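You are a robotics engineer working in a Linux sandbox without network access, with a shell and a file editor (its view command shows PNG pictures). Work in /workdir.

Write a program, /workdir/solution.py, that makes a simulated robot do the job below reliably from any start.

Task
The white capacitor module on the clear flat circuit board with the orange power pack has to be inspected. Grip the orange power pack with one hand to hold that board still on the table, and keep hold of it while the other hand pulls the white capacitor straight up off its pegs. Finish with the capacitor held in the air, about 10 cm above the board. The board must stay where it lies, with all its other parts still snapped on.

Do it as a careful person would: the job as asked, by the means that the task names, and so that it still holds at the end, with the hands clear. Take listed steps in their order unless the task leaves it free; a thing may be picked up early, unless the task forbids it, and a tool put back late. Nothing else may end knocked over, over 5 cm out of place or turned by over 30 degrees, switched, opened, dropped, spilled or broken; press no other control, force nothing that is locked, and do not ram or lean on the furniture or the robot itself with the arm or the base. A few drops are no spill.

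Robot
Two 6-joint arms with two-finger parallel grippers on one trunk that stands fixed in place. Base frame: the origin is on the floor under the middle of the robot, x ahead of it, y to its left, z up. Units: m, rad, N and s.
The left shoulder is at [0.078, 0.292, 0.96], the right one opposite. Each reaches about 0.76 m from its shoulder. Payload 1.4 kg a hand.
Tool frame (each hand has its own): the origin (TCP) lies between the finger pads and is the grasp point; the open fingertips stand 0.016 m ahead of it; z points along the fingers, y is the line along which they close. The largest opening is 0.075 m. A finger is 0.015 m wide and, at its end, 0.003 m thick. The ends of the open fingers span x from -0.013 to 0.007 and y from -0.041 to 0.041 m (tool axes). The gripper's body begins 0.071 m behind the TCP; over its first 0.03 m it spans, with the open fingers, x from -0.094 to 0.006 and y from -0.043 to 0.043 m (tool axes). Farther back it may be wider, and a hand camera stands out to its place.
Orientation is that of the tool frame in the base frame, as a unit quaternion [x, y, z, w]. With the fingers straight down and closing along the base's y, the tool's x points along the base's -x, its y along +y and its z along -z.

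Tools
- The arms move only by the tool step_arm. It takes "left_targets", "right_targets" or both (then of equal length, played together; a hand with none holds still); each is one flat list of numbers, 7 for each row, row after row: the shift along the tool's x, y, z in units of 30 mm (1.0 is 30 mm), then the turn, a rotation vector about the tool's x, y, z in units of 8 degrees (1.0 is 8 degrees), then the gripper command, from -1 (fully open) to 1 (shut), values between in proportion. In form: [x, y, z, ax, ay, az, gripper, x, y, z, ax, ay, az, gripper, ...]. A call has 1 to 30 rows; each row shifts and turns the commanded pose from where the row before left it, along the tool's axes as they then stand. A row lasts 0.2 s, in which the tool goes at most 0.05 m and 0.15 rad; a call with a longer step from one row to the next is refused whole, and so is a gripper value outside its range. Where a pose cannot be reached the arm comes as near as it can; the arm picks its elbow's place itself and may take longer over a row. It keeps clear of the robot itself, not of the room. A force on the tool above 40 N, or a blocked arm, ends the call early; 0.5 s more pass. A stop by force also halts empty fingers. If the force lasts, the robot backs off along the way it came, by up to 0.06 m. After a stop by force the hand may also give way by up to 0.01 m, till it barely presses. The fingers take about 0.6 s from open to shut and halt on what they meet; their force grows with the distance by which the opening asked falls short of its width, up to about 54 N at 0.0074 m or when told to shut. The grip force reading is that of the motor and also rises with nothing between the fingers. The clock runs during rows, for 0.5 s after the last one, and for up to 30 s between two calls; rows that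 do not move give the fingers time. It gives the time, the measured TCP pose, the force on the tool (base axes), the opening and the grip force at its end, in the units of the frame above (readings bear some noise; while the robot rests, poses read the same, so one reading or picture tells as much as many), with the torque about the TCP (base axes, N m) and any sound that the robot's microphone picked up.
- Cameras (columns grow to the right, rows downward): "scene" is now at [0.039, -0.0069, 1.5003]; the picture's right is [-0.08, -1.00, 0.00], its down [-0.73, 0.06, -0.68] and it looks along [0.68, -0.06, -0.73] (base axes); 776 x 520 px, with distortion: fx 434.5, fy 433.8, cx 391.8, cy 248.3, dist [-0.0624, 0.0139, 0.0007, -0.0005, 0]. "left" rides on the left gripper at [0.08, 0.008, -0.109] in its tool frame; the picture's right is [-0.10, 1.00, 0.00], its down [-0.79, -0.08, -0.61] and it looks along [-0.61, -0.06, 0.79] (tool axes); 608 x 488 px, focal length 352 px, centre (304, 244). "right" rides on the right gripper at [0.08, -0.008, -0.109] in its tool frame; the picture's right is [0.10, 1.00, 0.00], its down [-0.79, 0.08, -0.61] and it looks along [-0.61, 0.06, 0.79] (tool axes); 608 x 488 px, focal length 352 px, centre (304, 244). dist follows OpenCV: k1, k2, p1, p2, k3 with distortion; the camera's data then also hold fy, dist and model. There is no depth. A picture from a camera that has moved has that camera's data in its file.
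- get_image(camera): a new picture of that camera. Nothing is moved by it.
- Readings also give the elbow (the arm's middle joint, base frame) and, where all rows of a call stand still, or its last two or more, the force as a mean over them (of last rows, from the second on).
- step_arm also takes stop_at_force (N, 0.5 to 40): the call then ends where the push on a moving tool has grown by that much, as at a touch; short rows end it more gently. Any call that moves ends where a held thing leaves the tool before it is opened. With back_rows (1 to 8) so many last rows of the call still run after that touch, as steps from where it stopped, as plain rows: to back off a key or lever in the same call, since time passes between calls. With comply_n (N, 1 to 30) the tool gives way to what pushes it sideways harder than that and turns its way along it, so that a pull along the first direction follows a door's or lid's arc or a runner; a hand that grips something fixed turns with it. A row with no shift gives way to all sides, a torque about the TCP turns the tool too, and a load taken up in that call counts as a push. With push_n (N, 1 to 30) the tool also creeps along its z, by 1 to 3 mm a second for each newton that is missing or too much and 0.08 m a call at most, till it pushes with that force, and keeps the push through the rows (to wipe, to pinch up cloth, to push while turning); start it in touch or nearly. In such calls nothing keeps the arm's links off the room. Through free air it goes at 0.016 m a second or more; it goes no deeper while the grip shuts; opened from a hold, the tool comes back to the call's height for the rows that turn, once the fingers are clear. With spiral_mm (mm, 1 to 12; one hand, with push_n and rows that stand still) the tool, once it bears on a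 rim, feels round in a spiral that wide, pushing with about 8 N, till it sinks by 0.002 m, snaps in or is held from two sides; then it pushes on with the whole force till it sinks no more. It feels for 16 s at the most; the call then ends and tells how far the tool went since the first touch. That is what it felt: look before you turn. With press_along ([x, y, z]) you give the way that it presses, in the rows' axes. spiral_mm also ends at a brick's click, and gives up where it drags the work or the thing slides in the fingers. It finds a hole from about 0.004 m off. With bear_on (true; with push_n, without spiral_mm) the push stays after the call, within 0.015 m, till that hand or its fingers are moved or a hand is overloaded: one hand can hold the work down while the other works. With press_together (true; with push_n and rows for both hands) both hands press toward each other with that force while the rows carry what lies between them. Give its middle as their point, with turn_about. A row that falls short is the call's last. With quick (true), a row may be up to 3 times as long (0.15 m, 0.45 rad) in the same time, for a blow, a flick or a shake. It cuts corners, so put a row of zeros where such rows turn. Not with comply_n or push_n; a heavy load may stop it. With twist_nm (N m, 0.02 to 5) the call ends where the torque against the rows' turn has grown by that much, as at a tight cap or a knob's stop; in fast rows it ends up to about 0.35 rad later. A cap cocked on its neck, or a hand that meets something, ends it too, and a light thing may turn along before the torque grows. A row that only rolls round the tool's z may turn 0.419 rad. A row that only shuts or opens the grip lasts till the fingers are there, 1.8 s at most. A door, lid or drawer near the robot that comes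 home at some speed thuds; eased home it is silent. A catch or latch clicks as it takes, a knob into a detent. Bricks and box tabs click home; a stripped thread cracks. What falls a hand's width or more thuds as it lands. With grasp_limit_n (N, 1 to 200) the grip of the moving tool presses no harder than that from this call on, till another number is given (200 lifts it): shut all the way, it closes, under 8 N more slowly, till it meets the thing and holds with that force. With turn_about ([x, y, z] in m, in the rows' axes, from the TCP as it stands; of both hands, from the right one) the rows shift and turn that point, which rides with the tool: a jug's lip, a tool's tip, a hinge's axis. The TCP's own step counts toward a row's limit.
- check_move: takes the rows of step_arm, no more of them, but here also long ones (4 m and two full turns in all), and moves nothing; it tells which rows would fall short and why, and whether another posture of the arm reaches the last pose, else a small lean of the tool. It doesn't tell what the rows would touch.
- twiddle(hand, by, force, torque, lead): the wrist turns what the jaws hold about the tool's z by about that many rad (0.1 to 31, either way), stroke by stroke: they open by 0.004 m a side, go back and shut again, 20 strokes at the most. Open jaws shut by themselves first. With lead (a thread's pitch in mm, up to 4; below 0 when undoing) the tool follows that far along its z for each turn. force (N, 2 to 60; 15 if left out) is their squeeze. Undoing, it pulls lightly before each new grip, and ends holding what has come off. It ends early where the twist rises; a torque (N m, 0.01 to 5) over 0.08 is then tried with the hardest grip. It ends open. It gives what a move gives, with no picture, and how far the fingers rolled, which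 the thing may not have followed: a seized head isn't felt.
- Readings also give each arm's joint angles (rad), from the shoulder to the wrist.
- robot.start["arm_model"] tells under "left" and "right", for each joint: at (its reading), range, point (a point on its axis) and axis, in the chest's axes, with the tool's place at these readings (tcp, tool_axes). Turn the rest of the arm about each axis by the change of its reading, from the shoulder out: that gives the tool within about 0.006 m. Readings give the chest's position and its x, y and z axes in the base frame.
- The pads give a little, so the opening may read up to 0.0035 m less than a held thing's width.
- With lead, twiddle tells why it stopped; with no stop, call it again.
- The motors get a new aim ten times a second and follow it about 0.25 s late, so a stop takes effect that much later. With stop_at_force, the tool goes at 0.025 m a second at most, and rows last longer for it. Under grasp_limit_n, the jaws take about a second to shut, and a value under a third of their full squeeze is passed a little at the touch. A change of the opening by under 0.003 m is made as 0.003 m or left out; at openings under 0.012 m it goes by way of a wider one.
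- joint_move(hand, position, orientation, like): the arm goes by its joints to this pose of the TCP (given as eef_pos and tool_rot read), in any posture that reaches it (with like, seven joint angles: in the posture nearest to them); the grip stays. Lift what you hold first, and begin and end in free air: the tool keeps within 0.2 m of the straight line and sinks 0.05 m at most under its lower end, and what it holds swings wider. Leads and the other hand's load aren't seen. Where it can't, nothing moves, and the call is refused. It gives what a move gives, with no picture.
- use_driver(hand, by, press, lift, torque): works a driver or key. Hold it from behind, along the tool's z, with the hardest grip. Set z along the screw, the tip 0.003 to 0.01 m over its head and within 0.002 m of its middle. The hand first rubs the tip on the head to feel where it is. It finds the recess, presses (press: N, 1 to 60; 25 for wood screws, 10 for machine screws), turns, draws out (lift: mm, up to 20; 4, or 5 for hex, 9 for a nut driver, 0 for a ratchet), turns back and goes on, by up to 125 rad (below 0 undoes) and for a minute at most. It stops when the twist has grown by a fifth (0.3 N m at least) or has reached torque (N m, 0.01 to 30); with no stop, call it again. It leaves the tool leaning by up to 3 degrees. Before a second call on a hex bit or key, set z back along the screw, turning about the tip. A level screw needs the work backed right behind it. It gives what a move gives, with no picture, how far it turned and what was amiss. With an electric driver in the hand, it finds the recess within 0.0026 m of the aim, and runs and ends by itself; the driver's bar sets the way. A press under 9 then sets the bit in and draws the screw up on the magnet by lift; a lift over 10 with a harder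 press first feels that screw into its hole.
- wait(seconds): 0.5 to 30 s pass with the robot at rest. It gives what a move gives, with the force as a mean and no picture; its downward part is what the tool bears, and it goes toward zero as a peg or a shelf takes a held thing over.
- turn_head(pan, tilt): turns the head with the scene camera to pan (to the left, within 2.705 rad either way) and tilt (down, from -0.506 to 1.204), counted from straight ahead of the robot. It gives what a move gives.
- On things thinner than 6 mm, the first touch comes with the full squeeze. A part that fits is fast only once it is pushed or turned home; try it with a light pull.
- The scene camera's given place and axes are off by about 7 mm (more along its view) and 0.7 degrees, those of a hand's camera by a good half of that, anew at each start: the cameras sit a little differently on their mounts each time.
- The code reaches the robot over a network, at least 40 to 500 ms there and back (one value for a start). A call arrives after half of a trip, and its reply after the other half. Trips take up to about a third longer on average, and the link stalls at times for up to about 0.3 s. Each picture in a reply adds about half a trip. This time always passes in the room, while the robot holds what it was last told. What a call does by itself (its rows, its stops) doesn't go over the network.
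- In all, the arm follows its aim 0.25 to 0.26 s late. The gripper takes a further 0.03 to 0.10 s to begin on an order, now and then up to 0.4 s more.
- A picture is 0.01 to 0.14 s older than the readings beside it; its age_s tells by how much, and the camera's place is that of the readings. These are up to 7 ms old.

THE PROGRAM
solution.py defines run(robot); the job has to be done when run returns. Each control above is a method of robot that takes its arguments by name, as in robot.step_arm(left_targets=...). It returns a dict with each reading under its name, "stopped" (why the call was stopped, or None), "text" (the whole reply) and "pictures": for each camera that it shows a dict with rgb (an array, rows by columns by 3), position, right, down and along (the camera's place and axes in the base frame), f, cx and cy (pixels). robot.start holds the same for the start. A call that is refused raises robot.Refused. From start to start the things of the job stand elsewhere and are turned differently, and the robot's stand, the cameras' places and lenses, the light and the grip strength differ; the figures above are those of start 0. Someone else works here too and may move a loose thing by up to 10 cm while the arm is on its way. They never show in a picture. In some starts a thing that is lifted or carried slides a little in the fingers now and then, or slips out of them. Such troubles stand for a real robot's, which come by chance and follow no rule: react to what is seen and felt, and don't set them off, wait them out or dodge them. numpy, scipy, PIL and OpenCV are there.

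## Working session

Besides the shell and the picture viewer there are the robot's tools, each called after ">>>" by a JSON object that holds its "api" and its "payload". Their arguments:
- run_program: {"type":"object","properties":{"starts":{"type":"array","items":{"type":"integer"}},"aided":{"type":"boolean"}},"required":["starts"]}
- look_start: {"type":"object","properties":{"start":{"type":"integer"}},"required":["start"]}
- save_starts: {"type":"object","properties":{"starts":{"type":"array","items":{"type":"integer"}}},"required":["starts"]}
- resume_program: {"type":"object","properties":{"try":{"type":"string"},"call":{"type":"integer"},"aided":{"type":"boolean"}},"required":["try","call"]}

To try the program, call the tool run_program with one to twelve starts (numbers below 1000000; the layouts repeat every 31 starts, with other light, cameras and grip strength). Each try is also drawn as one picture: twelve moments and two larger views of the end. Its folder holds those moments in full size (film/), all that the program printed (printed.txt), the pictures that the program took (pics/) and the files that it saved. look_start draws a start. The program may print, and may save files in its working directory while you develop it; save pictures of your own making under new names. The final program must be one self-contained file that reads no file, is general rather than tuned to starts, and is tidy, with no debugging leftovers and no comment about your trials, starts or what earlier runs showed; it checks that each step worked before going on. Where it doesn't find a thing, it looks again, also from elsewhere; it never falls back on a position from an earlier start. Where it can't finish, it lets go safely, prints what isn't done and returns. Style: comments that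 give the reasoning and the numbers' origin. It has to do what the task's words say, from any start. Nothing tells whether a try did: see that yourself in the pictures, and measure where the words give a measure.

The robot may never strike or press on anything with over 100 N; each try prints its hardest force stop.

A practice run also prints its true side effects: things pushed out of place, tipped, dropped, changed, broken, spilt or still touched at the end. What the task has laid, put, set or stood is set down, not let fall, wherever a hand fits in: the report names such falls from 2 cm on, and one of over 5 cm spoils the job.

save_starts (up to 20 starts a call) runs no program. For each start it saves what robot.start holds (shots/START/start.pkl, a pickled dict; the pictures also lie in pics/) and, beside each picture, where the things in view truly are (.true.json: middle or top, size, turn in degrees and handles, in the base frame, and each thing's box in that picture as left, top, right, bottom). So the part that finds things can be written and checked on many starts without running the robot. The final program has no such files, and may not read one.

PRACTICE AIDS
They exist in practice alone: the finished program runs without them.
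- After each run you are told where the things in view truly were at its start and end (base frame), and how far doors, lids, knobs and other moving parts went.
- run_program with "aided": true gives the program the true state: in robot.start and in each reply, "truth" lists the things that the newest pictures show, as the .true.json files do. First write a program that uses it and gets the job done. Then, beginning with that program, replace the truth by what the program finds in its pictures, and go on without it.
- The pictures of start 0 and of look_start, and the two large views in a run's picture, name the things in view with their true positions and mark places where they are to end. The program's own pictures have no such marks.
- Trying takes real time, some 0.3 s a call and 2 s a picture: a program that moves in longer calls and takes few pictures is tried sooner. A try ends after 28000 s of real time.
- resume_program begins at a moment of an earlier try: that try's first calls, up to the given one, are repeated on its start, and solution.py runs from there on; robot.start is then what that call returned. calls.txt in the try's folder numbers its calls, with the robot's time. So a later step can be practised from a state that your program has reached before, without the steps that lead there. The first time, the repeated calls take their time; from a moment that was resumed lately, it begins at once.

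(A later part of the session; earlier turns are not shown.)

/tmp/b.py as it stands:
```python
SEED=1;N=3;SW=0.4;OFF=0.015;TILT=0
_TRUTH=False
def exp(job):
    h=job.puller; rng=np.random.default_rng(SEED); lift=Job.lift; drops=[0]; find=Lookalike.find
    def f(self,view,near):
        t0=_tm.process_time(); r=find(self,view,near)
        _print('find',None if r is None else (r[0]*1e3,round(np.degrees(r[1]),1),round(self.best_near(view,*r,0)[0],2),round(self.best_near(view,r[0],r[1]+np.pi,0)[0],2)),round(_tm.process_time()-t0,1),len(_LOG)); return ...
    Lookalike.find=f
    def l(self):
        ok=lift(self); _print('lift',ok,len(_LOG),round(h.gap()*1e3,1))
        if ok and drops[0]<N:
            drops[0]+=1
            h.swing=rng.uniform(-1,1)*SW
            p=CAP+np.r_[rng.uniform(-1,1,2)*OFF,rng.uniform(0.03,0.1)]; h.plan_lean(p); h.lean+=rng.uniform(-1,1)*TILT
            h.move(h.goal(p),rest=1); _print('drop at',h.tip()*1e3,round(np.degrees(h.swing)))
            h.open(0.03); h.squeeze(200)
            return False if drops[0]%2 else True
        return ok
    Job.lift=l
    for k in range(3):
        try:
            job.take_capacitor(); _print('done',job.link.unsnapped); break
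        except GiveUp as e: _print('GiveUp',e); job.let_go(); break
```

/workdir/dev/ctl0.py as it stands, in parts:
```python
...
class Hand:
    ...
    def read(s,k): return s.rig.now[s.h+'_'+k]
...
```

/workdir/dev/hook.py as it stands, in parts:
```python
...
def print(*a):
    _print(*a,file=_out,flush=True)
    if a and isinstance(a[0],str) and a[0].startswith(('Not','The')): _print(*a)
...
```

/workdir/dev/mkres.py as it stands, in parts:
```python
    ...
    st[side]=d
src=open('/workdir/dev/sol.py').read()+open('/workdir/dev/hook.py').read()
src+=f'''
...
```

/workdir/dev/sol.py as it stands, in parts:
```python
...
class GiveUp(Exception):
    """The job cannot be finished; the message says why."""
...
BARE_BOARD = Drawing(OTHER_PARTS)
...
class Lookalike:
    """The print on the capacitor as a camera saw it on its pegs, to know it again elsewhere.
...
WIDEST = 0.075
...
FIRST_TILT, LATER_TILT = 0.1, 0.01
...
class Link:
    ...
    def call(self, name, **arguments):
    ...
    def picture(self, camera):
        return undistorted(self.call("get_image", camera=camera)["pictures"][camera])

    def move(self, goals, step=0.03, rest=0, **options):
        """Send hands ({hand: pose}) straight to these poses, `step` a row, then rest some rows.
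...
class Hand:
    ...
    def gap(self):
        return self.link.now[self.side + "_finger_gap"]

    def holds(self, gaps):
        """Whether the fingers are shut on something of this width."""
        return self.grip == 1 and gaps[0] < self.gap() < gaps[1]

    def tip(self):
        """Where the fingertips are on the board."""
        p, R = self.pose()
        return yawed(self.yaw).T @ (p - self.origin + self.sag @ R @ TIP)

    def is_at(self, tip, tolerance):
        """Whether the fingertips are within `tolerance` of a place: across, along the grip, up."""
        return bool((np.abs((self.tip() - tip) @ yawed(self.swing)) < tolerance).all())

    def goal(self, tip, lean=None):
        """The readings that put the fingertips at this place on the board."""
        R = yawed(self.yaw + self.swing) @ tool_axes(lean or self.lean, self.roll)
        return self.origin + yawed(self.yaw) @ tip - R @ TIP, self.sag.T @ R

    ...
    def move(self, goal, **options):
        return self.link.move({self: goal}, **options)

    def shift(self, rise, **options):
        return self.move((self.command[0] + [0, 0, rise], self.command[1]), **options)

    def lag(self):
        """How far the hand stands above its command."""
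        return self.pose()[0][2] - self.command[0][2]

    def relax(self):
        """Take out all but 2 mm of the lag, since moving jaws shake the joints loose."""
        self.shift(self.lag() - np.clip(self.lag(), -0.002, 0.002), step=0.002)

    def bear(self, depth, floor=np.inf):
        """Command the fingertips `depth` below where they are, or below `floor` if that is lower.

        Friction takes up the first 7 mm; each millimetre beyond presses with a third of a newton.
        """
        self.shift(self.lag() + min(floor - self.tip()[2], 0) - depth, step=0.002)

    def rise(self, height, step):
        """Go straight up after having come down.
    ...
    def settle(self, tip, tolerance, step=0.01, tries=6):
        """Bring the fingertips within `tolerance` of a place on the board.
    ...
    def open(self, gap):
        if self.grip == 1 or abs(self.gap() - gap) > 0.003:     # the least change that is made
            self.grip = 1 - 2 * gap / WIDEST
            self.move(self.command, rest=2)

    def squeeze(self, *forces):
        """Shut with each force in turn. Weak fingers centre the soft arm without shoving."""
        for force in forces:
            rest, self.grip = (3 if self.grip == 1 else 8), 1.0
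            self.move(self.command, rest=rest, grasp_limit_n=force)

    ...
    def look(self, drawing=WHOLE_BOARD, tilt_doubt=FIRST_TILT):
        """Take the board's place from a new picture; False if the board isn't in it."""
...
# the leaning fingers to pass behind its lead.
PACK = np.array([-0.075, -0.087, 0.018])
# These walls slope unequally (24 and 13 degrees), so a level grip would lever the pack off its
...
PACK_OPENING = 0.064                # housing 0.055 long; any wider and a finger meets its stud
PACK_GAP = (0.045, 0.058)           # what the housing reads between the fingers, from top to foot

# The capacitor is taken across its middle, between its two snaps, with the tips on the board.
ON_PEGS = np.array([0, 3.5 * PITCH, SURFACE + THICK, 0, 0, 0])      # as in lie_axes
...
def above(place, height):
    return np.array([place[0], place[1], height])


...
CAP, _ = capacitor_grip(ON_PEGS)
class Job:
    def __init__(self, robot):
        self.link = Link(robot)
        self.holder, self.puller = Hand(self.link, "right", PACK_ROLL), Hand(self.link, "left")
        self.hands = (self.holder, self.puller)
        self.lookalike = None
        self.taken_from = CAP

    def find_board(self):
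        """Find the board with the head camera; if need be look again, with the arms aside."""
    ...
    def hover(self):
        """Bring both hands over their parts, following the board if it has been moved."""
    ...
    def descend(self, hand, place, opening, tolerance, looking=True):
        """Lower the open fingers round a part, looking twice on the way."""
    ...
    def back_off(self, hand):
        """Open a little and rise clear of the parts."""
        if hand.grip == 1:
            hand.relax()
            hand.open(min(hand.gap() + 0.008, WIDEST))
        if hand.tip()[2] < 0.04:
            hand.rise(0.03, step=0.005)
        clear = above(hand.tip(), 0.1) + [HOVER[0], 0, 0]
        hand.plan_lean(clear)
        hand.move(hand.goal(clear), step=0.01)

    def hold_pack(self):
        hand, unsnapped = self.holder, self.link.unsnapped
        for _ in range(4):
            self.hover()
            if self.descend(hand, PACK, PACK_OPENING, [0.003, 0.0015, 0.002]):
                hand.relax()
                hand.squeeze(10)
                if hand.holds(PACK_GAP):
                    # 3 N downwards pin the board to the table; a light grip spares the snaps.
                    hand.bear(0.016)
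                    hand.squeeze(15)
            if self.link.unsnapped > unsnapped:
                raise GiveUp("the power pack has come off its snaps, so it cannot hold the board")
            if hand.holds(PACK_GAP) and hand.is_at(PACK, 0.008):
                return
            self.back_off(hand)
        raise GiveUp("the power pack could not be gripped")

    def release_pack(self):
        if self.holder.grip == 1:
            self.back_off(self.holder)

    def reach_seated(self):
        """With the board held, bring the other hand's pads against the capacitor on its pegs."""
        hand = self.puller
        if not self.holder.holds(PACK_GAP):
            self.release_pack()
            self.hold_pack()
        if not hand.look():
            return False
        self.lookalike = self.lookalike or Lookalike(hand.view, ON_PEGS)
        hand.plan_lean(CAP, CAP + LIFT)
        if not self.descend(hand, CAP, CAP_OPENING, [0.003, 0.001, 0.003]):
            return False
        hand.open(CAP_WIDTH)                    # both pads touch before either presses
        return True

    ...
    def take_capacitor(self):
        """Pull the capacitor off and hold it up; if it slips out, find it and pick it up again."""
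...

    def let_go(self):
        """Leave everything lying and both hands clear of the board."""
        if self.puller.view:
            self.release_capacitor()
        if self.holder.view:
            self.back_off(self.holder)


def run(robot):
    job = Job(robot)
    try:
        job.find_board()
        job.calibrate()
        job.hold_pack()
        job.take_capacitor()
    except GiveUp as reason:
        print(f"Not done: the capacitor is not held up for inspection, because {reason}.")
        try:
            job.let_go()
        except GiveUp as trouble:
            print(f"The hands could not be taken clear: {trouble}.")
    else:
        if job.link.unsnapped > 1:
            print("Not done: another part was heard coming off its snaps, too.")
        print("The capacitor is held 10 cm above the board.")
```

```bash
cd /workdir && python - <<'E'
s=open('dev/sol.py').read()
def rep(a,b):
    global s
    assert s.count(a)==1,a
    s=s.replace(a,b)
rep('''    def relax(self):
        """Take out all but 2 mm of the lag, since moving jaws shake the joints loose."""
        self.shift(self.lag() - np.clip(self.lag(), -0.002, 0.002), step=0.002)
''','''    def relax(self, step=0.002, rest=0):
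        """Take out all but 2 mm of the lag, since moving jaws shake the joints loose."""
        self.shift(self.lag() - np.clip(self.lag(), -0.002, 0.002), step=step, rest=rest)
''')
rep('''    def squeeze(self, *forces):''','''    def release(self):
        """Open by 4 mm a side, and stop bearing down in the same row.

        Any sooner, and the shut fingers would ride up sloping walls; later, the hand would sink.
        """
        self.grip = 1 - 2 * min(self.gap() + 0.008, WIDEST) / WIDEST
        self.relax(step=0.02, rest=3)

    def squeeze(self, *forces):''')
rep('''            hand.relax()
            hand.open(min(hand.gap() + 0.008, WIDEST))
''','''            hand.release()
''')
open('dev/sol.py','w').write(s)
E
cat > dev/e15.py <<'E'
_TRUTH=False
def exp(job):
    h=job.holder; L=job.link; rng=np.random.default_rng(SEED)
    for k,w in enumerate(WS):
        place=np.array([-0.075,-0.087,w*1e-3])
        if k:
            h.settle(above(place,0.05),[0.012,0.006,0.012],step=0.005,tries=3)
            h.move(h.goal(above(place,0.032)),step=0.005)
            h.settle(above(place,0.032),[0.006,0.003,0.006],step=0.005,tries=3)
            h.look(tilt_doubt=0.01)
        ok=h.settle(place,[0.003,0.0015,0.001],step=0.004,tries=8)
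        out=[int(ok),h.tip()*1e3,round(h.lag()*1e3)]
        def note(n): out.append(f'| {n}{L.unsnapped} g{h.gap()*1e3:.1f} w{h.tip()[2]*1e3:.1f}')
        h.relax(); note('r')
        h.squeeze(10); note('s')
        h.bear(0.016); h.squeeze(15); note('b')
        h.release(); note('o')
        h.rise(0.03,0.005); h.open(WIDEST); h.open(PACK_OPENING)
        T={t['name']:t for t in L.picture('right') and L.call('get_image',camera='right')['truth']}
        _print(k,w,*out,[(T[n]['centre'],T[n]['yaw']) for n in('power pack','jack plug') if n in T])
        if L.unsnapped: _print('popped'); break
E
(echo "SEED=1; WS=[19.5,19.5,20,18,16,15,14.5,14.5]"; cat dev/e15.py) > /tmp/b.py && python dev/mkres.py 053_start130 17 /tmp/b.py; sed -n 15,20p runs/053_start130/calls.txt
```

```text
15 13.4 s check_move
16 15.4 s step_arm
17 15.6 s get_image
18 17.3 s check_move
19 19.1 s step_arm
20 19.3 s check_move
```

>>> {"api": "resume_program", "payload": {"try": "053_start130", "call": 17, "aided": true}}

```text
start 130: the program ran to its end; ended at 229 s after 245 calls; force stops 0; side effects: none; picture: runs/054_start130/film.png
truly, at the start (base frame, m): power pack middle [0.508, -0.066, 0.816], turned 20.0 degrees; capacitor module middle [0.506, 0.142, 0.81], turned 20.0 degrees; lead middle [0.488, -0.085, 0.843]; jack plug middle [0.491, -0.05, 0.835], turned 20.0 degrees; tapped resistor middle [0.509, 0.054, 0.81], turned 20.0 degrees; short link middle [0.556, 0.13, 0.81], turned 20.0 degrees; upper medium link middle [0.552, 0.099, 0.817], turned 20.0 degrees; short link middle [0.524, -0.03, 0.81], turned 20.0 degrees; main switch middle [0.554, -0.079, 0.824], slid to 0.0 (shut 0.0, open 0.006); short link middle [0.548, 0.068, 0.81],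 turned 20.0 degrees; slide switch module middle [0.557, -0.078, 0.817], turned 20.0 degrees; short link middle [0.523, 0.014, 0.817], turned 20.0 degrees; circuit board middle [0.54, 0.05, 0.804], turned 20.0 degrees; lower medium link middle [0.528, 0.001, 0.81], turned 20.0 degrees; tapped resistor middle [0.588, 0.082, 0.81], turned 20.0 degrees; short link middle [0.602, 0.043, 0.817], turned 20.0 degrees
truly, at the end (base frame, m): power pack middle [0.51, -0.068, 0.816], turned 21.0 degrees; capacitor module middle [0.506, 0.14, 0.81], turned 21.0 degrees; jack plug middle [0.492, -0.052, 0.835], turned 21.0 degrees; lead middle [0.49, -0.087, 0.843]; short link middle [0.526, -0.032, 0.81], turned 21.0 degrees; main switch middle [0.556, -0.08, 0.824], slid to -0.0 (shut 0.0, open 0.006); slide switch module middle [0.559, -0.079, 0.817], turned 21.0 degrees; lower medium link middle [0.529, -0.001, 0.81], turned 21.0 degrees; short link middle [0.524, 0.013, 0.817], turned 21.0 degrees; upper medium link middle [0.552, 0.098, 0.817], turned 21.0 degrees; short link middle [0.555, 0.129, 0.81], turned 21.0 degrees; short link middle [0.596, -0.02, 0.817], turned 21.0 degrees; tapped resistor middle [0.51, 0.052, 0.81], turned 21.0 degrees; tapped resistor middle [0.591, -0.007, 0.81], turned 21.0 degrees; short link middle [0.549, 0.067, 0.81], turned 21.0 degrees; fuse module middle [0.611, -0.06, 0.81], turned 21.0 degrees
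truly, parts that move: main switch slides from 0 (shut) to 6 (open) mm: 0 at the start, 0 to 0 on the way, -0 at the end
0 19.5 1 [-74.  -87.9  18.9] 7 | r0 g64.1 w19.2 | s0 g47.9 w19.8 | b0 g47.9 w19.3 | o0 g55.8 w19.7 [([0.509, -0.068, 0.816], 20.0), ([0.491, -0.051, 0.835], 20.0)]
1 19.5 1 [-75.6 -86.8  19.5] 1 | r0 g63.0 w19.5 | s0 g49.3 w17.8 | b0 g49.0 w17.3 | o0 g57.2 w19.9 [([0.51, -0.068, 0.816], 20.0), ([0.492, -0.052, 0.835], 20.0)]
2 20 1 [-75.4 -87.3  21. ] 7 | r0 g64.4 w21.5 | s0 g47.9 w20.2 | b0 g47.9 w19.5 | o0 g56.2 w20.1 [([0.51, -0.068, 0.816], 20.0), ([0.492, -0.052, 0.835], 20.0)]
3 18 1 [-75.  -86.8  18. ] 7 | r0 g63.0 w18.7 | s0 g49.3 w18.8 | b0 g49.0 w18.3 | o0 g56.9 w20.8 [([0.51, -0.068, 0.816], 20.0), ([0.492, -0.052, 0.835], 20.0)]
4 16 1 [-75.7 -86.9  15.1] 4 | r0 g65.9 w17.1 | s0 g49.3 w18.1 | b0 g49.0 w17.6 | o0 g57.2 w21.2 [([0.51, -0.067, 0.816], 20.0), ([0.492, -0.051, 0.835], 20.0)]
5 15 1 [-73.8 -86.4  15.4] 8 | r0 g64.4 w15.8 | s0 g49.3 w17.7 | b0 g49.0 w17.3 | o0 g57.2 w17.9 [([0.51, -0.068, 0.816], 20.0), ([0.492, -0.051, 0.835], 20.0)]
6 14.5 0 [-75.5 -87.3  13.4] 0 | r0 g63.4 w13.4 | s0 g54.4 w13.1 | b0 g54.4 w12.6 | o0 g62.3 w14.8 [([0.51, -0.068, 0.816], 21.0), ([0.492, -0.052, 0.835], 21.0)]
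7 14.5 1 [-75.5 -87.1  13.9] 5 | r0 g63.0 w14.7 | s0 g49.3 w17.4 | b0 g49.3 w16.9 | o0 g57.2 w19.3 [([0.51, -0.068, 0.816], 21.0), ([0.492, -0.052, 0.835], 21.0)]
```

```bash
cd /workdir && python - <<'E'
s=open('dev/sol.py').read()
def rep(a,b):
    global s
    assert s.count(a)==1,a
    s=s.replace(a,b)
rep('''PACK = np.array([-0.075, -0.087, 0.018])''','''PACK = np.array([-0.075, -0.087, 0.0165])''')
rep('''PACK_GAP = (0.045, 0.058)           # what the housing reads between the fingers, from top to foot
''','''PACK_GAP = (0.045, 0.058)           # what the housing reads between the fingers, from top to foot
DEEP_GAP = 0.048                    # any less, and the higher finger has only the top edge
''')
old=s[s.index('    def hold_pack(self):'):s.index('    def release_pack(self):')]
new='''    def hold_pack(self):
        hand, place, unsnapped = self.holder, PACK, self.link.unsnapped
        for _ in range(5):
            self.hover()
            deep = False
            if self.descend(hand, place, PACK_OPENING, [0.003, 0.0015, 0.002]):
                hand.relax()
                hand.squeeze(10)
                # The housing tapers, so the opening tells how far down the fingers truly are.
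                deep = hand.holds((DEEP_GAP, PACK_GAP[1]))
                if deep:
                    # 3 N downwards pin the board to the table; a light grip spares the snaps.
                    hand.bear(0.016)
                    hand.squeeze(15)
                elif hand.gap() <= DEEP_GAP:
                    place = place - [0, 0, 0.0015]
            if self.link.unsnapped > unsnapped:
                raise GiveUp("the power pack has come off its snaps, so it cannot hold the board")
            if deep and hand.holds(PACK_GAP) and hand.is_at(place, 0.008):
                return
            self.back_off(hand)
        raise GiveUp("the power pack could not be gripped")

'''
rep(old,new)
rep('''        self.lookalike = None
        self.taken_from = CAP
''','''        self.lookalike = None
        self.taken_from = CAP
        self.held_at = None                     # the board's origin, as the free hand saw it held
''')
rep('''        self.lookalike = self.lookalike or Lookalike(hand.view, ON_PEGS)
''','''        if not self.lookalike:
            self.lookalike, self.held_at = Lookalike(hand.view, ON_PEGS), hand.origin
''')
rep('''    def let_go(self):
''','''    def faults(self):
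        """What else has gone wrong by the end, as far as it can be seen or heard."""
        if self.link.unsnapped > 1:
            yield "another part was heard coming off its snaps, too"
        if self.puller.look(BARE_BOARD, LATER_TILT):
            shift = np.linalg.norm((self.puller.origin - self.held_at)[:2])
            if shift > 0.01:                    # looks from different poses differ by half of that
                yield f"the board has shifted by {shift * 1000:.0f} mm"

    def let_go(self):
''')
rep('''        job.take_capacitor()
    except''','''        job.take_capacitor()
        faults = list(job.faults())
    except''')
rep('''        if job.link.unsnapped > 1:
            print("Not done: another part was heard coming off its snaps, too.")
''','''        for fault in faults:
            print(f"Not done: {fault}.")
''')
open('dev/sol.py','w').write(s)
E
awk 'length>100{print FILENAME": "FNR}' dev/sol.py
python - <<'E'
import glob,re,numpy as np
for d in sorted(sum([glob.glob('/workdir/runs/'+a+'_*') for a in ('030','031','049','053')],[])):
    o=[np.array(m.split(),float) for m in re.findall(r'L look True.* o \[(.*?)\]',open(d+'/trace.txt').read())]
    print(d[-12:],[round(float(np.linalg.norm((x-o[-1])[:2])),1) for x in o])
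E
cat dev/sol.py dev/hook.py > solution.py
```

```text
/030_start60 [1.8, 0.5, 2.7, 2.6, 1.1, 0.2, 0.0]
/030_start61 [2.4, 2.2, 1.1, 1.0, 1.3, 0.5, 0.0]
/030_start62 [1.8, 1.9, 2.2, 2.2, 0.2, 0.2, 0.0]
/030_start63 [1.0, 0.6, 1.6, 1.7, 0.3, 0.2, 0.0]
/030_start64 [0.7, 0.2, 2.3, 1.7, 0.7, 0.3, 0.0]
/030_start84 [1.6, 2.0, 0.8, 1.0, 0.6, 0.6, 0.4, 0.0]
/031_start65 [1.1, 1.1, 1.5, 0.9, 0.9, 0.1, 0.0]
/031_start66 [0.7, 0.9, 3.2, 2.7, 0.9, 0.1, 0.0]
/031_start73 [1.4, 1.2, 1.2, 1.1, 0.1, 0.1, 0.0]
/031_start76 [1.2, 0.5, 2.7, 2.5, 1.5, 0.1, 0.0]
/031_start81 [0.4, 0.4, 1.4, 1.3, 1.1, 0.1, 0.0]
/031_start82 [0.7, 0.0, 2.2, 1.6, 0.9, 0.1, 0.0]
/049_start32 [0.8, 0.8, 4.3, 0.3, 0.2, 2.2, 1.6, 1.1, 0.2, 0.0]
/049_start34 [0.8, 1.4, 5.1, 1.3, 1.3, 2.5, 2.3, 1.2, 0.1, 0.0]
/049_start35 [0.9, 2.6, 1.9, 2.9, 2.8, 0.8, 0.5, 0.0]
/049_start36 [1.0, 1.8, 0.7, 0.0, 2.1, 1.8, 0.5, 0.2, 0.0]
053_start125 [1.9, 1.1, 1.5, 1.0, 0.2, 0.1, 0.0]
053_start129 [1.6, 1.5, 1.3, 0.8, 0.4, 0.1, 0.0]
053_start130 [0.9, 0.8, 0.6, 1.0, 0.2, 0.4, 0.0]
```

>>> {"api": "run_program", "payload": {"starts": [125,129,130,131,132,133,134,135,136,137,138,139]}}

```text
start 125: the program ran to its end; ended at 60 s after 66 calls; force stops 0; side effects: none; picture: runs/055_start125/film.png
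truly, at the start (base frame, m): power pack middle [0.508, -0.016, 0.816], turned 20.0 degrees; capacitor module middle [0.506, 0.192, 0.81], turned 20.0 degrees; tapped resistor middle [0.509, 0.104, 0.81], turned 20.0 degrees; upper medium link middle [0.552, 0.149, 0.817], turned 20.0 degrees; short link middle [0.556, 0.18, 0.81], turned 20.0 degrees; short link middle [0.548, 0.118, 0.81], turned 20.0 degrees; short link middle [0.523, 0.064, 0.817], turned 20.0 degrees; circuit board middle [0.54, 0.1, 0.804], turned 20.0 degrees; jack plug middle [0.491, 0.0, 0.835], turned 20.0 degrees; lower medium link middle [0.528, 0.051, 0.81], turned 20.0 degrees; tapped resistor middle [0.588, 0.132, 0.81], turned 20.0 degrees; short link middle [0.524, 0.02, 0.81], turned 20.0 degrees; lead middle [0.488, -0.035, 0.843]; short link middle [0.602, 0.093, 0.817], turned 20.0 degrees; tapped resistor middle [0.59, 0.044, 0.81], turned 20.0 degrees; short link middle [0.595, 0.031, 0.817], turned 20.0 degrees
truly, at the end (base frame, m): power pack middle [0.509, -0.016, 0.816], turned 20.0 degrees; capacitor module middle [0.508, 0.193, 0.912], turned 20.0 degrees; lead middle [0.488, -0.035, 0.843]; jack plug middle [0.491, 0.001, 0.835], turned 20.0 degrees; main switch middle [0.554, -0.028, 0.824], slid to 0.0 (shut 0.0, open 0.006); short link middle [0.525, 0.02, 0.81], turned 20.0 degrees; slide switch module middle [0.557, -0.027, 0.817], turned 20.0 degrees; upper medium link middle [0.552, 0.15, 0.817], turned 20.0 degrees; short link middle [0.556, 0.181, 0.81], turned 20.0 degrees; lower medium link middle [0.528, 0.051, 0.81], turned 20.0 degrees; short link middle [0.523, 0.065, 0.817], turned 20.0 degrees; short link middle [0.549, 0.118, 0.81], turned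 20.0 degrees; tapped resistor middle [0.509, 0.104, 0.81], turned 20.0 degrees; short link middle [0.595, 0.031, 0.817], turned 20.0 degrees; tapped resistor middle [0.588, 0.133, 0.81], turned 20.0 degrees; circuit board middle [0.54, 0.101, 0.804], turned 20.0 degrees
truly, parts that move: main switch slides from 0 (shut) to 6 (open) mm: 0 at the start, 0 to 0 on the way, 0 at the end
The capacitor is held 10 cm above the board.

start 129: the program ran to its end; ended at 69 s after 79 calls; force stops 0; side effects: none; picture: runs/055_start129/film.png
truly, at the start (base frame, m): power pack middle [0.508, -0.016, 0.816], turned 20.0 degrees; capacitor module middle [0.506, 0.192, 0.81], turned 20.0 degrees; lead middle [0.488, -0.035, 0.843]; jack plug middle [0.491, 0.0, 0.835], turned 20.0 degrees; tapped resistor middle [0.509, 0.104, 0.81], turned 20.0 degrees; short link middle [0.556, 0.18, 0.81], turned 20.0 degrees; upper medium link middle [0.552, 0.149, 0.817], turned 20.0 degrees; short link middle [0.548, 0.118, 0.81], turned 20.0 degrees; short link middle [0.523, 0.064, 0.817], turned 20.0 degrees; circuit board middle [0.54, 0.1, 0.804], turned 20.0 degrees; short link middle [0.524, 0.02, 0.81], turned 20.0 degrees; lower medium link middle [0.528, 0.051, 0.81], turned 20.0 degrees; main switch middle [0.554, -0.029, 0.824], slid to 0.0 (shut 0.0, open 0.006); tapped resistor middle [0.588, 0.132, 0.81], turned 20.0 degrees; slide switch module middle [0.557, -0.028, 0.817], turned 20.0 degrees; short link middle [0.602, 0.093, 0.817], turned 20.0 degrees
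truly, at the end (base frame, m): power pack middle [0.51, -0.017, 0.816], turned 20.0 degrees; capacitor module middle [0.508, 0.191, 0.912], turned 20.0 degrees; lead middle [0.489, -0.036, 0.843]; jack plug middle [0.492, -0.001, 0.835], turned 20.0 degrees; main switch middle [0.555, -0.03, 0.824], slid to 0.0 (shut 0.0, open 0.006); short link middle [0.525, 0.019, 0.81], turned 20.0 degrees; slide switch module middle [0.558, -0.029, 0.817], turned 20.0 degrees; upper medium link middle [0.552, 0.148, 0.817], turned 20.0 degrees; short link middle [0.556, 0.179, 0.81], turned 20.0 degrees; lower medium link middle [0.529, 0.05, 0.81], turned 20.0 degrees; short link middle [0.524, 0.063, 0.817], turned 20.0 degrees; short link middle [0.549, 0.117, 0.81], turned 20.0 degrees; tapped resistor middle [0.509, 0.102, 0.81], turned 20.0 degrees; short link middle [0.596, 0.03, 0.817], turned 20.0 degrees; tapped resistor middle [0.588, 0.132, 0.81], turned 20.0 degrees; circuit board middle [0.541, 0.099, 0.804], turned 20.0 degrees
truly, parts that move: main switch slides from 0 (shut) to 6 (open) mm: 0 at the start, 0 to 0 on the way, 0 at the end
The capacitor is held 10 cm above the board.

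start 130: the program ran to its end; ended at 61 s after 66 calls; force stops 0; side effects: none; picture: runs/055_start130/film.png
truly, at the start (base frame, m): power pack middle [0.508, -0.066, 0.816], turned 20.0 degrees; capacitor module middle [0.506, 0.142, 0.81], turned 20.0 degrees; lead middle [0.488, -0.085, 0.843]; jack plug middle [0.491, -0.05, 0.835], turned 20.0 degrees; tapped resistor middle [0.509, 0.054, 0.81], turned 20.0 degrees; short link middle [0.556, 0.13, 0.81], turned 20.0 degrees; upper medium link middle [0.552, 0.099, 0.817], turned 20.0 degrees; short link middle [0.524, -0.03, 0.81], turned 20.0 degrees; main switch middle [0.554, -0.079, 0.824], slid to 0.0 (shut 0.0, open 0.006); short link middle [0.548, 0.068, 0.81], turned 20.0 degrees; slide switch module middle [0.557, -0.078, 0.817], turned 20.0 degrees; short link middle [0.523, 0.014, 0.817], turned 20.0 degrees; circuit board middle [0.54, 0.05, 0.804], turned 20.0 degrees; lower medium link middle [0.528, 0.001, 0.81], turned 20.0 degrees; tapped resistor middle [0.588, 0.082, 0.81], turned 20.0 degrees; short link middle [0.602, 0.043, 0.817], turned 20.0 degrees
truly, at the end (base frame, m): power pack middle [0.51, -0.067, 0.816], turned 20.0 degrees; capacitor module middle [0.505, 0.142, 0.909], turned 20.0 degrees; lead middle [0.489, -0.086, 0.843]; jack plug middle [0.492, -0.051, 0.835], turned 20.0 degrees; main switch middle [0.555, -0.079, 0.824], slid to 0.0 (shut 0.0, open 0.006); short link middle [0.525, -0.031, 0.81], turned 20.0 degrees; slide switch module middle [0.558, -0.078, 0.817], turned 20.0 degrees; upper medium link middle [0.552, 0.099, 0.817], turned 20.0 degrees; short link middle [0.556, 0.13, 0.81], turned 20.0 degrees; lower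 medium link middle [0.529, 0.0, 0.81], turned 20.0 degrees; short link middle [0.524, 0.014, 0.817], turned 20.0 degrees; short link middle [0.549, 0.068, 0.81], turned 20.0 degrees; tapped resistor middle [0.509, 0.053, 0.81], turned 20.0 degrees; tapped resistor middle [0.588, 0.082, 0.81], turned 20.0 degrees; circuit board middle [0.541, 0.05, 0.804], turned 20.0 degrees; short link middle [0.596, -0.02, 0.817], turned 20.0 degrees
truly, parts that move: main switch slides from 0 (shut) to 6 (open) mm: 0 at the start, 0 to 0 on the way, 0 at the end
The capacitor is held 10 cm above the board.

start 131: the program ran to its end; ended at 69 s after 73 calls; force stops 0; side effects: none; picture: runs/055_start131/film.png
truly, at the start (base frame, m): power pack middle [0.558, -0.066, 0.816], turned 20.0 degrees; capacitor module middle [0.556, 0.142, 0.81], turned 20.0 degrees; lead middle [0.538, -0.085, 0.843]; jack plug middle [0.541, -0.05, 0.835], turned 20.0 degrees; short link middle [0.574, -0.03, 0.81], turned 20.0 degrees; tapped resistor middle [0.559, 0.054, 0.81], turned 20.0 degrees; main switch middle [0.604, -0.079, 0.824], slid to 0.0 (shut 0.0, open 0.006); short link middle [0.573, 0.014, 0.817], turned 20.0 degrees; lower medium link middle [0.578, 0.001, 0.81], turned 20.0 degrees; slide switch module middle [0.607, -0.078, 0.817], turned 20.0 degrees; upper medium link middle [0.602, 0.099, 0.817], turned 20.0 degrees; short link middle [0.598, 0.068, 0.81], turned 20.0 degrees; short link middle [0.606, 0.13, 0.81], turned 20.0 degrees; circuit board middle [0.59, 0.05, 0.804], turned 20.0 degrees; short link middle [0.645, -0.019, 0.817], turned 20.0 degrees; tapped resistor middle [0.64, -0.006, 0.81], turned 20.0 degrees
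truly, at the end (base frame, m): power pack middle [0.56, -0.067, 0.816], turned 20.0 degrees; capacitor module middle [0.556, 0.142, 0.907], turned 20.0 degrees; lead middle [0.539, -0.086, 0.843]; jack plug middle [0.542, -0.051, 0.835], turned 20.0 degrees; main switch middle [0.606, -0.079, 0.824], slid to 0.0 (shut 0.0, open 0.006); short link middle [0.576, -0.031, 0.81], turned 20.0 degrees; slide switch module middle [0.608, -0.078, 0.817], turned 20.0 degrees; upper medium link middle [0.603, 0.099, 0.817], turned 20.0 degrees; short link middle [0.606, 0.13, 0.81], turned 20.0 degrees; lower medium link middle [0.579, 0.0, 0.81], turned 20.0 degrees; short link middle [0.574, 0.014, 0.817], turned 20.0 degrees; short link middle [0.599, 0.067, 0.81], turned 20.0 degrees; tapped resistor middle [0.56, 0.053, 0.81], turned 20.0 degrees; short link middle [0.646, -0.02, 0.817], turned 20.0 degrees; tapped resistor middle [0.639, 0.082, 0.81], turned 20.0 degrees; circuit board middle [0.591, 0.05, 0.804], turned 20.0 degrees
truly, parts that move: main switch slides from 0 (shut) to 6 (open) mm: 0 at the start, 0 to 0 on the way, 0 at the end
The capacitor is held 10 cm above the board.

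start 132: the program ran to its end; ended at 95 s after 82 calls; force stops 0; side effects: none; picture: runs/055_start132/film.png
truly, at the start (base frame, m): power pack middle [0.508, -0.066, 0.816], turned 20.0 degrees; capacitor module middle [0.506, 0.142, 0.81], turned 20.0 degrees; lead middle [0.488, -0.085, 0.843]; jack plug middle [0.491, -0.05, 0.835], turned 20.0 degrees; tapped resistor middle [0.509, 0.054, 0.81], turned 20.0 degrees; short link middle [0.524, -0.03, 0.81], turned 20.0 degrees; main switch middle [0.554, -0.079, 0.824], slid to 0.0 (shut 0.0, open 0.006); upper medium link middle [0.552, 0.099, 0.817], turned 20.0 degrees; slide switch module middle [0.557, -0.078, 0.817], turned 20.0 degrees; short link middle [0.523, 0.014, 0.817], turned 20.0 degrees; short link middle [0.556, 0.13, 0.81], turned 20.0 degrees; lower medium link middle [0.528, 0.001, 0.81], turned 20.0 degrees; short link middle [0.548, 0.068, 0.81], turned 20.0 degrees; circuit board middle [0.54, 0.05, 0.804], turned 20.0 degrees; tapped resistor middle [0.588, 0.082, 0.81], turned 20.0 degrees; short link middle [0.595, -0.019, 0.817], turned 20.0 degrees
truly, at the end (base frame, m): power pack middle [0.51, -0.067, 0.816], turned 21.0 degrees; capacitor module middle [0.506, 0.139, 0.912], turned 21.0 degrees; lead middle [0.49, -0.086, 0.843]; jack plug middle [0.492, -0.051, 0.835], turned 21.0 degrees; main switch middle [0.556, -0.08, 0.824], slid to 0.0 (shut 0.0, open 0.006); short link middle [0.526, -0.031, 0.81], turned 21.0 degrees; slide switch module middle [0.559, -0.079, 0.817], turned 21.0 degrees; upper medium link middle [0.552, 0.098, 0.817], turned 21.0 degrees; short link middle [0.556, 0.129, 0.81], turned 21.0 degrees; lower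 medium link middle [0.529, 0.0, 0.81], turned 21.0 degrees; short link middle [0.524, 0.013, 0.817], turned 21.0 degrees; short link middle [0.549, 0.067, 0.81], turned 21.0 degrees; tapped resistor middle [0.51, 0.053, 0.81], turned 21.0 degrees; short link middle [0.597, -0.02, 0.817], turned 21.0 degrees; tapped resistor middle [0.588, 0.082, 0.81], turned 21.0 degrees; circuit board middle [0.541, 0.049, 0.804], turned 21.0 degrees
truly, parts that move: main switch slides from 0 (shut) to 6 (open) mm: 0 at the start, 0 to 0 on the way, 0 at the end
The capacitor is held 10 cm above the board.

start 133: the program ran to its end; ended at 74 s after 66 calls; force stops 0; side effects: none; picture: runs/055_start133/film.png
truly, at the start (base frame, m): power pack middle [0.508, -0.016, 0.816], turned 20.0 degrees; capacitor module middle [0.506, 0.192, 0.81], turned 20.0 degrees; lead middle [0.488, -0.035, 0.843]; tapped resistor middle [0.509, 0.104, 0.81], turned 20.0 degrees; jack plug middle [0.491, 0.0, 0.835], turned 20.0 degrees; upper medium link middle [0.552, 0.149, 0.817], turned 20.0 degrees; short link middle [0.556, 0.18, 0.81], turned 20.0 degrees; short link middle [0.548, 0.118, 0.81], turned 20.0 degrees; short link middle [0.523, 0.064, 0.817], turned 20.0 degrees; circuit board middle [0.54, 0.1, 0.804], turned 20.0 degrees; lower medium link middle [0.528, 0.051, 0.81], turned 20.0 degrees; short link middle [0.524, 0.02, 0.81], turned 20.0 degrees; tapped resistor middle [0.588, 0.132, 0.81], turned 20.0 degrees; main switch middle [0.554, -0.029, 0.824], slid to 0.0 (shut 0.0, open 0.006); slide switch module middle [0.557, -0.028, 0.817], turned 20.0 degrees; short link middle [0.602, 0.093, 0.817], turned 20.0 degrees
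truly, at the end (base frame, m): power pack middle [0.509, -0.016, 0.816], turned 20.0 degrees; capacitor module middle [0.51, 0.193, 0.912], turned 20.0 degrees; lead middle [0.489, -0.035, 0.843]; jack plug middle [0.491, 0.0, 0.835], turned 20.0 degrees; main switch middle [0.555, -0.029, 0.824], slid to 0.0 (shut 0.0, open 0.006); short link middle [0.525, 0.02, 0.81], turned 20.0 degrees; slide switch module middle [0.558, -0.028, 0.817], turned 20.0 degrees; upper medium link middle [0.553, 0.149, 0.817], turned 20.0 degrees; short link middle [0.556, 0.18, 0.81], turned 20.0 degrees; lower medium link middle [0.529, 0.051, 0.81], turned 20.0 degrees; short link middle [0.524, 0.064, 0.817], turned 20.0 degrees; short link middle [0.549, 0.118, 0.81], turned 20.0 degrees; tapped resistor middle [0.51, 0.104, 0.81], turned 20.0 degrees; short link middle [0.596, 0.031, 0.817], turned 20.0 degrees; tapped resistor middle [0.589, 0.133, 0.81], turned 20.0 degrees; circuit board middle [0.541, 0.1, 0.804], turned 20.0 degrees
truly, parts that move: main switch slides from 0 (shut) to 6 (open) mm: 0 at the start, 0 to 0 on the way, 0 at the end
The capacitor is held 10 cm above the board.

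start 134: the program ran to its end; ended at 66 s after 71 calls; force stops 0; side effects: none; picture: runs/055_start134/film.png
truly, at the start (base frame, m): power pack middle [0.508, -0.066, 0.816], turned 20.0 degrees; capacitor module middle [0.506, 0.142, 0.81], turned 20.0 degrees; tapped resistor middle [0.509, 0.054, 0.81], turned 20.0 degrees; upper medium link middle [0.552, 0.099, 0.817], turned 20.0 degrees; short link middle [0.556, 0.13, 0.81], turned 20.0 degrees; short link middle [0.523, 0.014, 0.817], turned 20.0 degrees; short link middle [0.548, 0.068, 0.81], turned 20.0 degrees; jack plug middle [0.491, -0.05, 0.835], turned 20.0 degrees; circuit board middle [0.54, 0.05, 0.804], turned 20.0 degrees; lower medium link middle [0.528, 0.001, 0.81], turned 20.0 degrees; lead middle [0.488, -0.085, 0.843]; short link middle [0.524, -0.03, 0.81], turned 20.0 degrees; tapped resistor middle [0.588, 0.082, 0.81], turned 20.0 degrees; short link middle [0.602, 0.043, 0.817], turned 20.0 degrees; tapped resistor middle [0.59, -0.006, 0.81], turned 20.0 degrees; short link middle [0.595, -0.019, 0.817], turned 20.0 degrees
truly, at the end (base frame, m): power pack middle [0.509, -0.066, 0.816], turned 20.0 degrees; capacitor module middle [0.508, 0.142, 0.912], turned 20.0 degrees; lead middle [0.488, -0.085, 0.843]; jack plug middle [0.491, -0.049, 0.835], turned 20.0 degrees; short link middle [0.525, -0.03, 0.81], turned 20.0 degrees; main switch middle [0.554, -0.079, 0.824], slid to 0.0 (shut 0.0, open 0.006); slide switch module middle [0.557, -0.078, 0.817], turned 20.0 degrees; upper medium link middle [0.552, 0.099, 0.817], turned 20.0 degrees; lower medium link middle [0.528, 0.001, 0.81], turned 20.0 degrees; short link middle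 [0.556, 0.131, 0.81], turned 20.0 degrees; short link middle [0.523, 0.015, 0.817], turned 20.0 degrees; short link middle [0.549, 0.068, 0.81], turned 20.0 degrees; tapped resistor middle [0.509, 0.054, 0.81], turned 20.0 degrees; short link middle [0.595, -0.019, 0.817], turned 20.0 degrees; tapped resistor middle [0.588, 0.083, 0.81], turned 20.0 degrees; circuit board middle [0.54, 0.05, 0.804], turned 20.0 degrees
truly, parts that move: main switch slides from 0 (shut) to 6 (open) mm: 0 at the start, 0 to 0 on the way, 0 at the end
The capacitor is held 10 cm above the board.

start 135: the program ran to its end; ended at 144 s after 105 calls; force stops 0; side effects: none; picture: runs/055_start135/film.png
truly, at the start (base frame, m): power pack middle [0.508, -0.016, 0.816], turned 20.0 degrees; capacitor module middle [0.506, 0.192, 0.81], turned 20.0 degrees; lead middle [0.488, -0.035, 0.843]; jack plug middle [0.491, 0.0, 0.835], turned 20.0 degrees; tapped resistor middle [0.509, 0.104, 0.81], turned 20.0 degrees; upper medium link middle [0.552, 0.149, 0.817], turned 20.0 degrees; short link middle [0.556, 0.18, 0.81], turned 20.0 degrees; short link middle [0.548, 0.118, 0.81], turned 20.0 degrees; short link middle [0.523, 0.064, 0.817], turned 20.0 degrees; short link middle [0.524, 0.02, 0.81], turned 20.0 degrees; circuit board middle [0.54, 0.1, 0.804], turned 20.0 degrees; main switch middle [0.554, -0.029, 0.824], slid to 0.0 (shut 0.0, open 0.006); lower medium link middle [0.528, 0.051, 0.81], turned 20.0 degrees; slide switch module middle [0.557, -0.028, 0.817], turned 20.0 degrees; tapped resistor middle [0.588, 0.132, 0.81], turned 20.0 degrees; short link middle [0.602, 0.093, 0.817], turned 20.0 degrees
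truly, at the end (base frame, m): power pack middle [0.51, -0.017, 0.816], turned 20.0 degrees; capacitor module middle [0.511, 0.191, 0.915], turned 20.0 degrees; lead middle [0.49, -0.036, 0.843]; jack plug middle [0.492, 0.0, 0.835], turned 20.0 degrees; main switch middle [0.556, -0.029, 0.824], slid to 0.0 (shut 0.0, open 0.006); short link middle [0.526, 0.02, 0.81], turned 20.0 degrees; slide switch module middle [0.559, -0.028, 0.817], turned 20.0 degrees; upper medium link middle [0.553, 0.149, 0.817], turned 20.0 degrees; short link middle [0.556, 0.18, 0.81], turned 20.0 degrees; lower medium link middle [0.53, 0.051, 0.81], turned 20.0 degrees; short link middle [0.525, 0.064, 0.817], turned 20.0 degrees; short link middle [0.55, 0.118, 0.81], turned 20.0 degrees; tapped resistor middle [0.51, 0.103, 0.81], turned 20.0 degrees; tapped resistor middle [0.589, 0.132, 0.81], turned 20.0 degrees; short link middle [0.597, 0.031, 0.817], turned 20.0 degrees; circuit board middle [0.541, 0.1, 0.804], turned 20.0 degrees
truly, parts that move: main switch slides from 0 (shut) to 6 (open) mm: 0 at the start, 0 to 0 on the way, 0 at the end
The capacitor is held 10 cm above the board.

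start 136: the program ran to its end; ended at 75 s after 80 calls; force stops 0; side effects: none; picture: runs/055_start136/film.png
truly, at the start (base frame, m): power pack middle [0.508, -0.116, 0.816], turned 20.0 degrees; capacitor module middle [0.506, 0.092, 0.81], turned 20.0 degrees; lead middle [0.488, -0.135, 0.843]; jack plug middle [0.491, -0.1, 0.835], turned 20.0 degrees; tapped resistor middle [0.509, 0.004, 0.81], turned 20.0 degrees; upper medium link middle [0.552, 0.049, 0.817], turned 20.0 degrees; short link middle [0.556, 0.08, 0.81], turned 20.0 degrees; short link middle [0.524, -0.08, 0.81], turned 20.0 degrees; main switch middle [0.554, -0.129, 0.824], slid to 0.0 (shut 0.0, open 0.006); short link middle [0.548, 0.018, 0.81], turned 20.0 degrees; short link middle [0.523, -0.036, 0.817], turned 20.0 degrees; circuit board middle [0.54, 0.0, 0.804], turned 20.0 degrees; lower medium link middle [0.528, -0.049, 0.81], turned 20.0 degrees; slide switch module middle [0.557, -0.128, 0.817], turned 20.0 degrees; tapped resistor middle [0.588, 0.032, 0.81], turned 20.0 degrees; short link middle [0.595, -0.069, 0.817], turned 20.0 degrees
truly, at the end (base frame, m): power pack middle [0.509, -0.115, 0.816], turned 20.0 degrees; capacitor module middle [0.508, 0.091, 0.912], turned 20.0 degrees; lead middle [0.489, -0.134, 0.843]; jack plug middle [0.492, -0.099, 0.835], turned 20.0 degrees; main switch middle [0.555, -0.128, 0.824], slid to 0.0 (shut 0.0, open 0.006); short link middle [0.525, -0.079, 0.81], turned 20.0 degrees; slide switch module middle [0.558, -0.127, 0.817], turned 20.0 degrees; upper medium link middle [0.553, 0.05, 0.817], turned 20.0 degrees; short link middle [0.556, 0.081, 0.81], turned 20.0 degrees; lower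 medium link middle [0.529, -0.048, 0.81], turned 20.0 degrees; short link middle [0.524, -0.035, 0.817], turned 20.0 degrees; short link middle [0.549, 0.019, 0.81], turned 20.0 degrees; tapped resistor middle [0.51, 0.005, 0.81], turned 20.0 degrees; short link middle [0.596, -0.068, 0.817], turned 20.0 degrees; tapped resistor middle [0.588, 0.034, 0.81], turned 20.0 degrees; circuit board middle [0.541, 0.001, 0.804], turned 20.0 degrees
truly, parts that move: main switch slides from 0 (shut) to 6 (open) mm: 0 at the start, 0 to 0 on the way, 0 at the end
The capacitor is held 10 cm above the board.

start 137: the program ran to its end; ended at 62 s after 71 calls; force stops 0; side effects: none; picture: runs/055_start137/film.png
truly, at the start (base frame, m): power pack middle [0.508, -0.116, 0.816], turned 20.0 degrees; capacitor module middle [0.506, 0.092, 0.81], turned 20.0 degrees; tapped resistor middle [0.509, 0.004, 0.81], turned 20.0 degrees; upper medium link middle [0.552, 0.049, 0.817], turned 20.0 degrees; short link middle [0.556, 0.08, 0.81], turned 20.0 degrees; short link middle [0.548, 0.018, 0.81], turned 20.0 degrees; short link middle [0.523, -0.036, 0.817], turned 20.0 degrees; circuit board middle [0.54, 0.0, 0.804], turned 20.0 degrees; jack plug middle [0.491, -0.1, 0.835], turned 20.0 degrees; lower medium link middle [0.528, -0.049, 0.81], turned 20.0 degrees; tapped resistor middle [0.588, 0.032, 0.81], turned 20.0 degrees; short link middle [0.524, -0.08, 0.81], turned 20.0 degrees; lead middle [0.488, -0.135, 0.843]; short link middle [0.602, -0.007, 0.817], turned 20.0 degrees; tapped resistor middle [0.59, -0.056, 0.81], turned 20.0 degrees; short link middle [0.595, -0.069, 0.817], turned 20.0 degrees
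truly, at the end (base frame, m): power pack middle [0.509, -0.117, 0.816], turned 20.0 degrees; capacitor module middle [0.509, 0.091, 0.915], turned 20.0 degrees; lead middle [0.488, -0.136, 0.843]; jack plug middle [0.491, -0.1, 0.835], turned 20.0 degrees; main switch middle [0.555, -0.129, 0.824], slid to 0.0 (shut 0.0, open 0.006); short link middle [0.525, -0.081, 0.81], turned 20.0 degrees; slide switch module middle [0.557, -0.128, 0.817], turned 20.0 degrees; upper medium link middle [0.552, 0.049, 0.817], turned 20.0 degrees; short link middle [0.556, 0.08, 0.81], turned 20.0 degrees; lower medium link middle [0.528, -0.049, 0.81], turned 20.0 degrees; short link middle [0.524, -0.036, 0.817], turned 20.0 degrees; short link middle [0.549, 0.018, 0.81], turned 20.0 degrees; tapped resistor middle [0.509, 0.003, 0.81], turned 20.0 degrees; short link middle [0.596, -0.07, 0.817], turned 20.0 degrees; tapped resistor middle [0.588, 0.032, 0.81], turned 20.0 degrees; circuit board middle [0.54, 0.0, 0.804], turned 20.0 degrees
truly, parts that move: main switch slides from 0 (shut) to 6 (open) mm: 0 at the start, 0 to 0 on the way, 0 at the end
The capacitor is held 10 cm above the board.

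start 138: the program ran to its end; ended at 79 s after 68 calls; force stops 0; side effects: none; picture: runs/055_start138/film.png
truly, at the start (base frame, m): power pack middle [0.508, -0.116, 0.816], turned 20.0 degrees; capacitor module middle [0.506, 0.092, 0.81], turned 20.0 degrees; lead middle [0.488, -0.135, 0.843]; jack plug middle [0.491, -0.1, 0.835], turned 20.0 degrees; tapped resistor middle [0.509, 0.004, 0.81], turned 20.0 degrees; short link middle [0.524, -0.08, 0.81], turned 20.0 degrees; upper medium link middle [0.552, 0.049, 0.817], turned 20.0 degrees; main switch middle [0.554, -0.129, 0.824], slid to 0.0 (shut 0.0, open 0.006); short link middle [0.556, 0.08, 0.81], turned 20.0 degrees; short link middle [0.523, -0.036, 0.817], turned 20.0 degrees; lower medium link middle [0.528, -0.049, 0.81], turned 20.0 degrees; slide switch module middle [0.557, -0.128, 0.817], turned 20.0 degrees; short link middle [0.548, 0.018, 0.81], turned 20.0 degrees; circuit board middle [0.54, 0.0, 0.804], turned 20.0 degrees; tapped resistor middle [0.588, 0.032, 0.81], turned 20.0 degrees; short link middle [0.595, -0.069, 0.817], turned 20.0 degrees
truly, at the end (base frame, m): power pack middle [0.509, -0.117, 0.816], turned 20.0 degrees; capacitor module middle [0.506, 0.092, 0.91], turned 20.0 degrees; lead middle [0.489, -0.136, 0.843]; jack plug middle [0.492, -0.101, 0.835], turned 20.0 degrees; main switch middle [0.555, -0.13, 0.824], slid to 0.0 (shut 0.0, open 0.006); short link middle [0.525, -0.081, 0.81], turned 20.0 degrees; slide switch module middle [0.558, -0.129, 0.817], turned 20.0 degrees; upper medium link middle [0.553, 0.048, 0.817], turned 20.0 degrees; short link middle [0.556, 0.08, 0.81], turned 20.0 degrees; short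 link middle [0.524, -0.037, 0.817], turned 20.0 degrees; lower medium link middle [0.529, -0.05, 0.81], turned 20.0 degrees; short link middle [0.549, 0.017, 0.81], turned 20.0 degrees; tapped resistor middle [0.51, 0.003, 0.81], turned 20.0 degrees; short link middle [0.596, -0.07, 0.817], turned 20.0 degrees; tapped resistor middle [0.589, 0.032, 0.81], turned 20.0 degrees; circuit board middle [0.541, -0.001, 0.804], turned 20.0 degrees
truly, parts that move: main switch slides from 0 (shut) to 6 (open) mm: 0 at the start, 0 to 0 on the way, 0 at the end
The capacitor is held 10 cm above the board.

start 139: the program ran to its end; ended at 84 s after 76 calls; force stops 0; side effects: none; picture: runs/055_start139/film.png
truly, at the start (base frame, m): power pack middle [0.508, -0.116, 0.816], turned 20.0 degrees; capacitor module middle [0.506, 0.092, 0.81], turned 20.0 degrees; lead middle [0.488, -0.135, 0.843]; jack plug middle [0.491, -0.1, 0.835], turned 20.0 degrees; tapped resistor middle [0.509, 0.004, 0.81], turned 20.0 degrees; short link middle [0.556, 0.08, 0.81], turned 20.0 degrees; upper medium link middle [0.552, 0.049, 0.817], turned 20.0 degrees; short link middle [0.548, 0.018, 0.81], turned 20.0 degrees; short link middle [0.523, -0.036, 0.817], turned 20.0 degrees; circuit board middle [0.54, 0.0, 0.804], turned 20.0 degrees; short link middle [0.524, -0.08, 0.81], turned 20.0 degrees; main switch middle [0.554, -0.129, 0.824], slid to 0.0 (shut 0.0, open 0.006); lower medium link middle [0.528, -0.049, 0.81], turned 20.0 degrees; slide switch module middle [0.557, -0.128, 0.817], turned 20.0 degrees; tapped resistor middle [0.588, 0.032, 0.81], turned 20.0 degrees; short link middle [0.602, -0.007, 0.817], turned 20.0 degrees
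truly, at the end (base frame, m): power pack middle [0.51, -0.117, 0.816], turned 20.0 degrees; capacitor module middle [0.506, 0.089, 0.913], turned 20.0 degrees; lead middle [0.489, -0.136, 0.843]; jack plug middle [0.492, -0.101, 0.835], turned 20.0 degrees; main switch middle [0.555, -0.13, 0.824], slid to 0.0 (shut 0.0, open 0.006); short link middle [0.526, -0.081, 0.81], turned 20.0 degrees; slide switch module middle [0.558, -0.129, 0.817], turned 20.0 degrees; upper medium link middle [0.552, 0.048, 0.817], turned 20.0 degrees; short link middle [0.556, 0.079, 0.81], turned 20.0 degrees; lower medium link middle [0.529, -0.05, 0.81], turned 20.0 degrees; short link middle [0.524, -0.037, 0.817], turned 20.0 degrees; short link middle [0.549, 0.017, 0.81], turned 20.0 degrees; tapped resistor middle [0.509, 0.003, 0.81], turned 20.0 degrees; tapped resistor middle [0.588, 0.032, 0.81], turned 20.0 degrees; short link middle [0.596, -0.07, 0.817], turned 20.0 degrees; circuit board middle [0.541, -0.001, 0.804], turned 20.0 degrees
truly, parts that move: main switch slides from 0 (shut) to 6 (open) mm: 0 at the start, 0 to 0 on the way, 0 at the end
The capacitor is held 10 cm above the board.
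```

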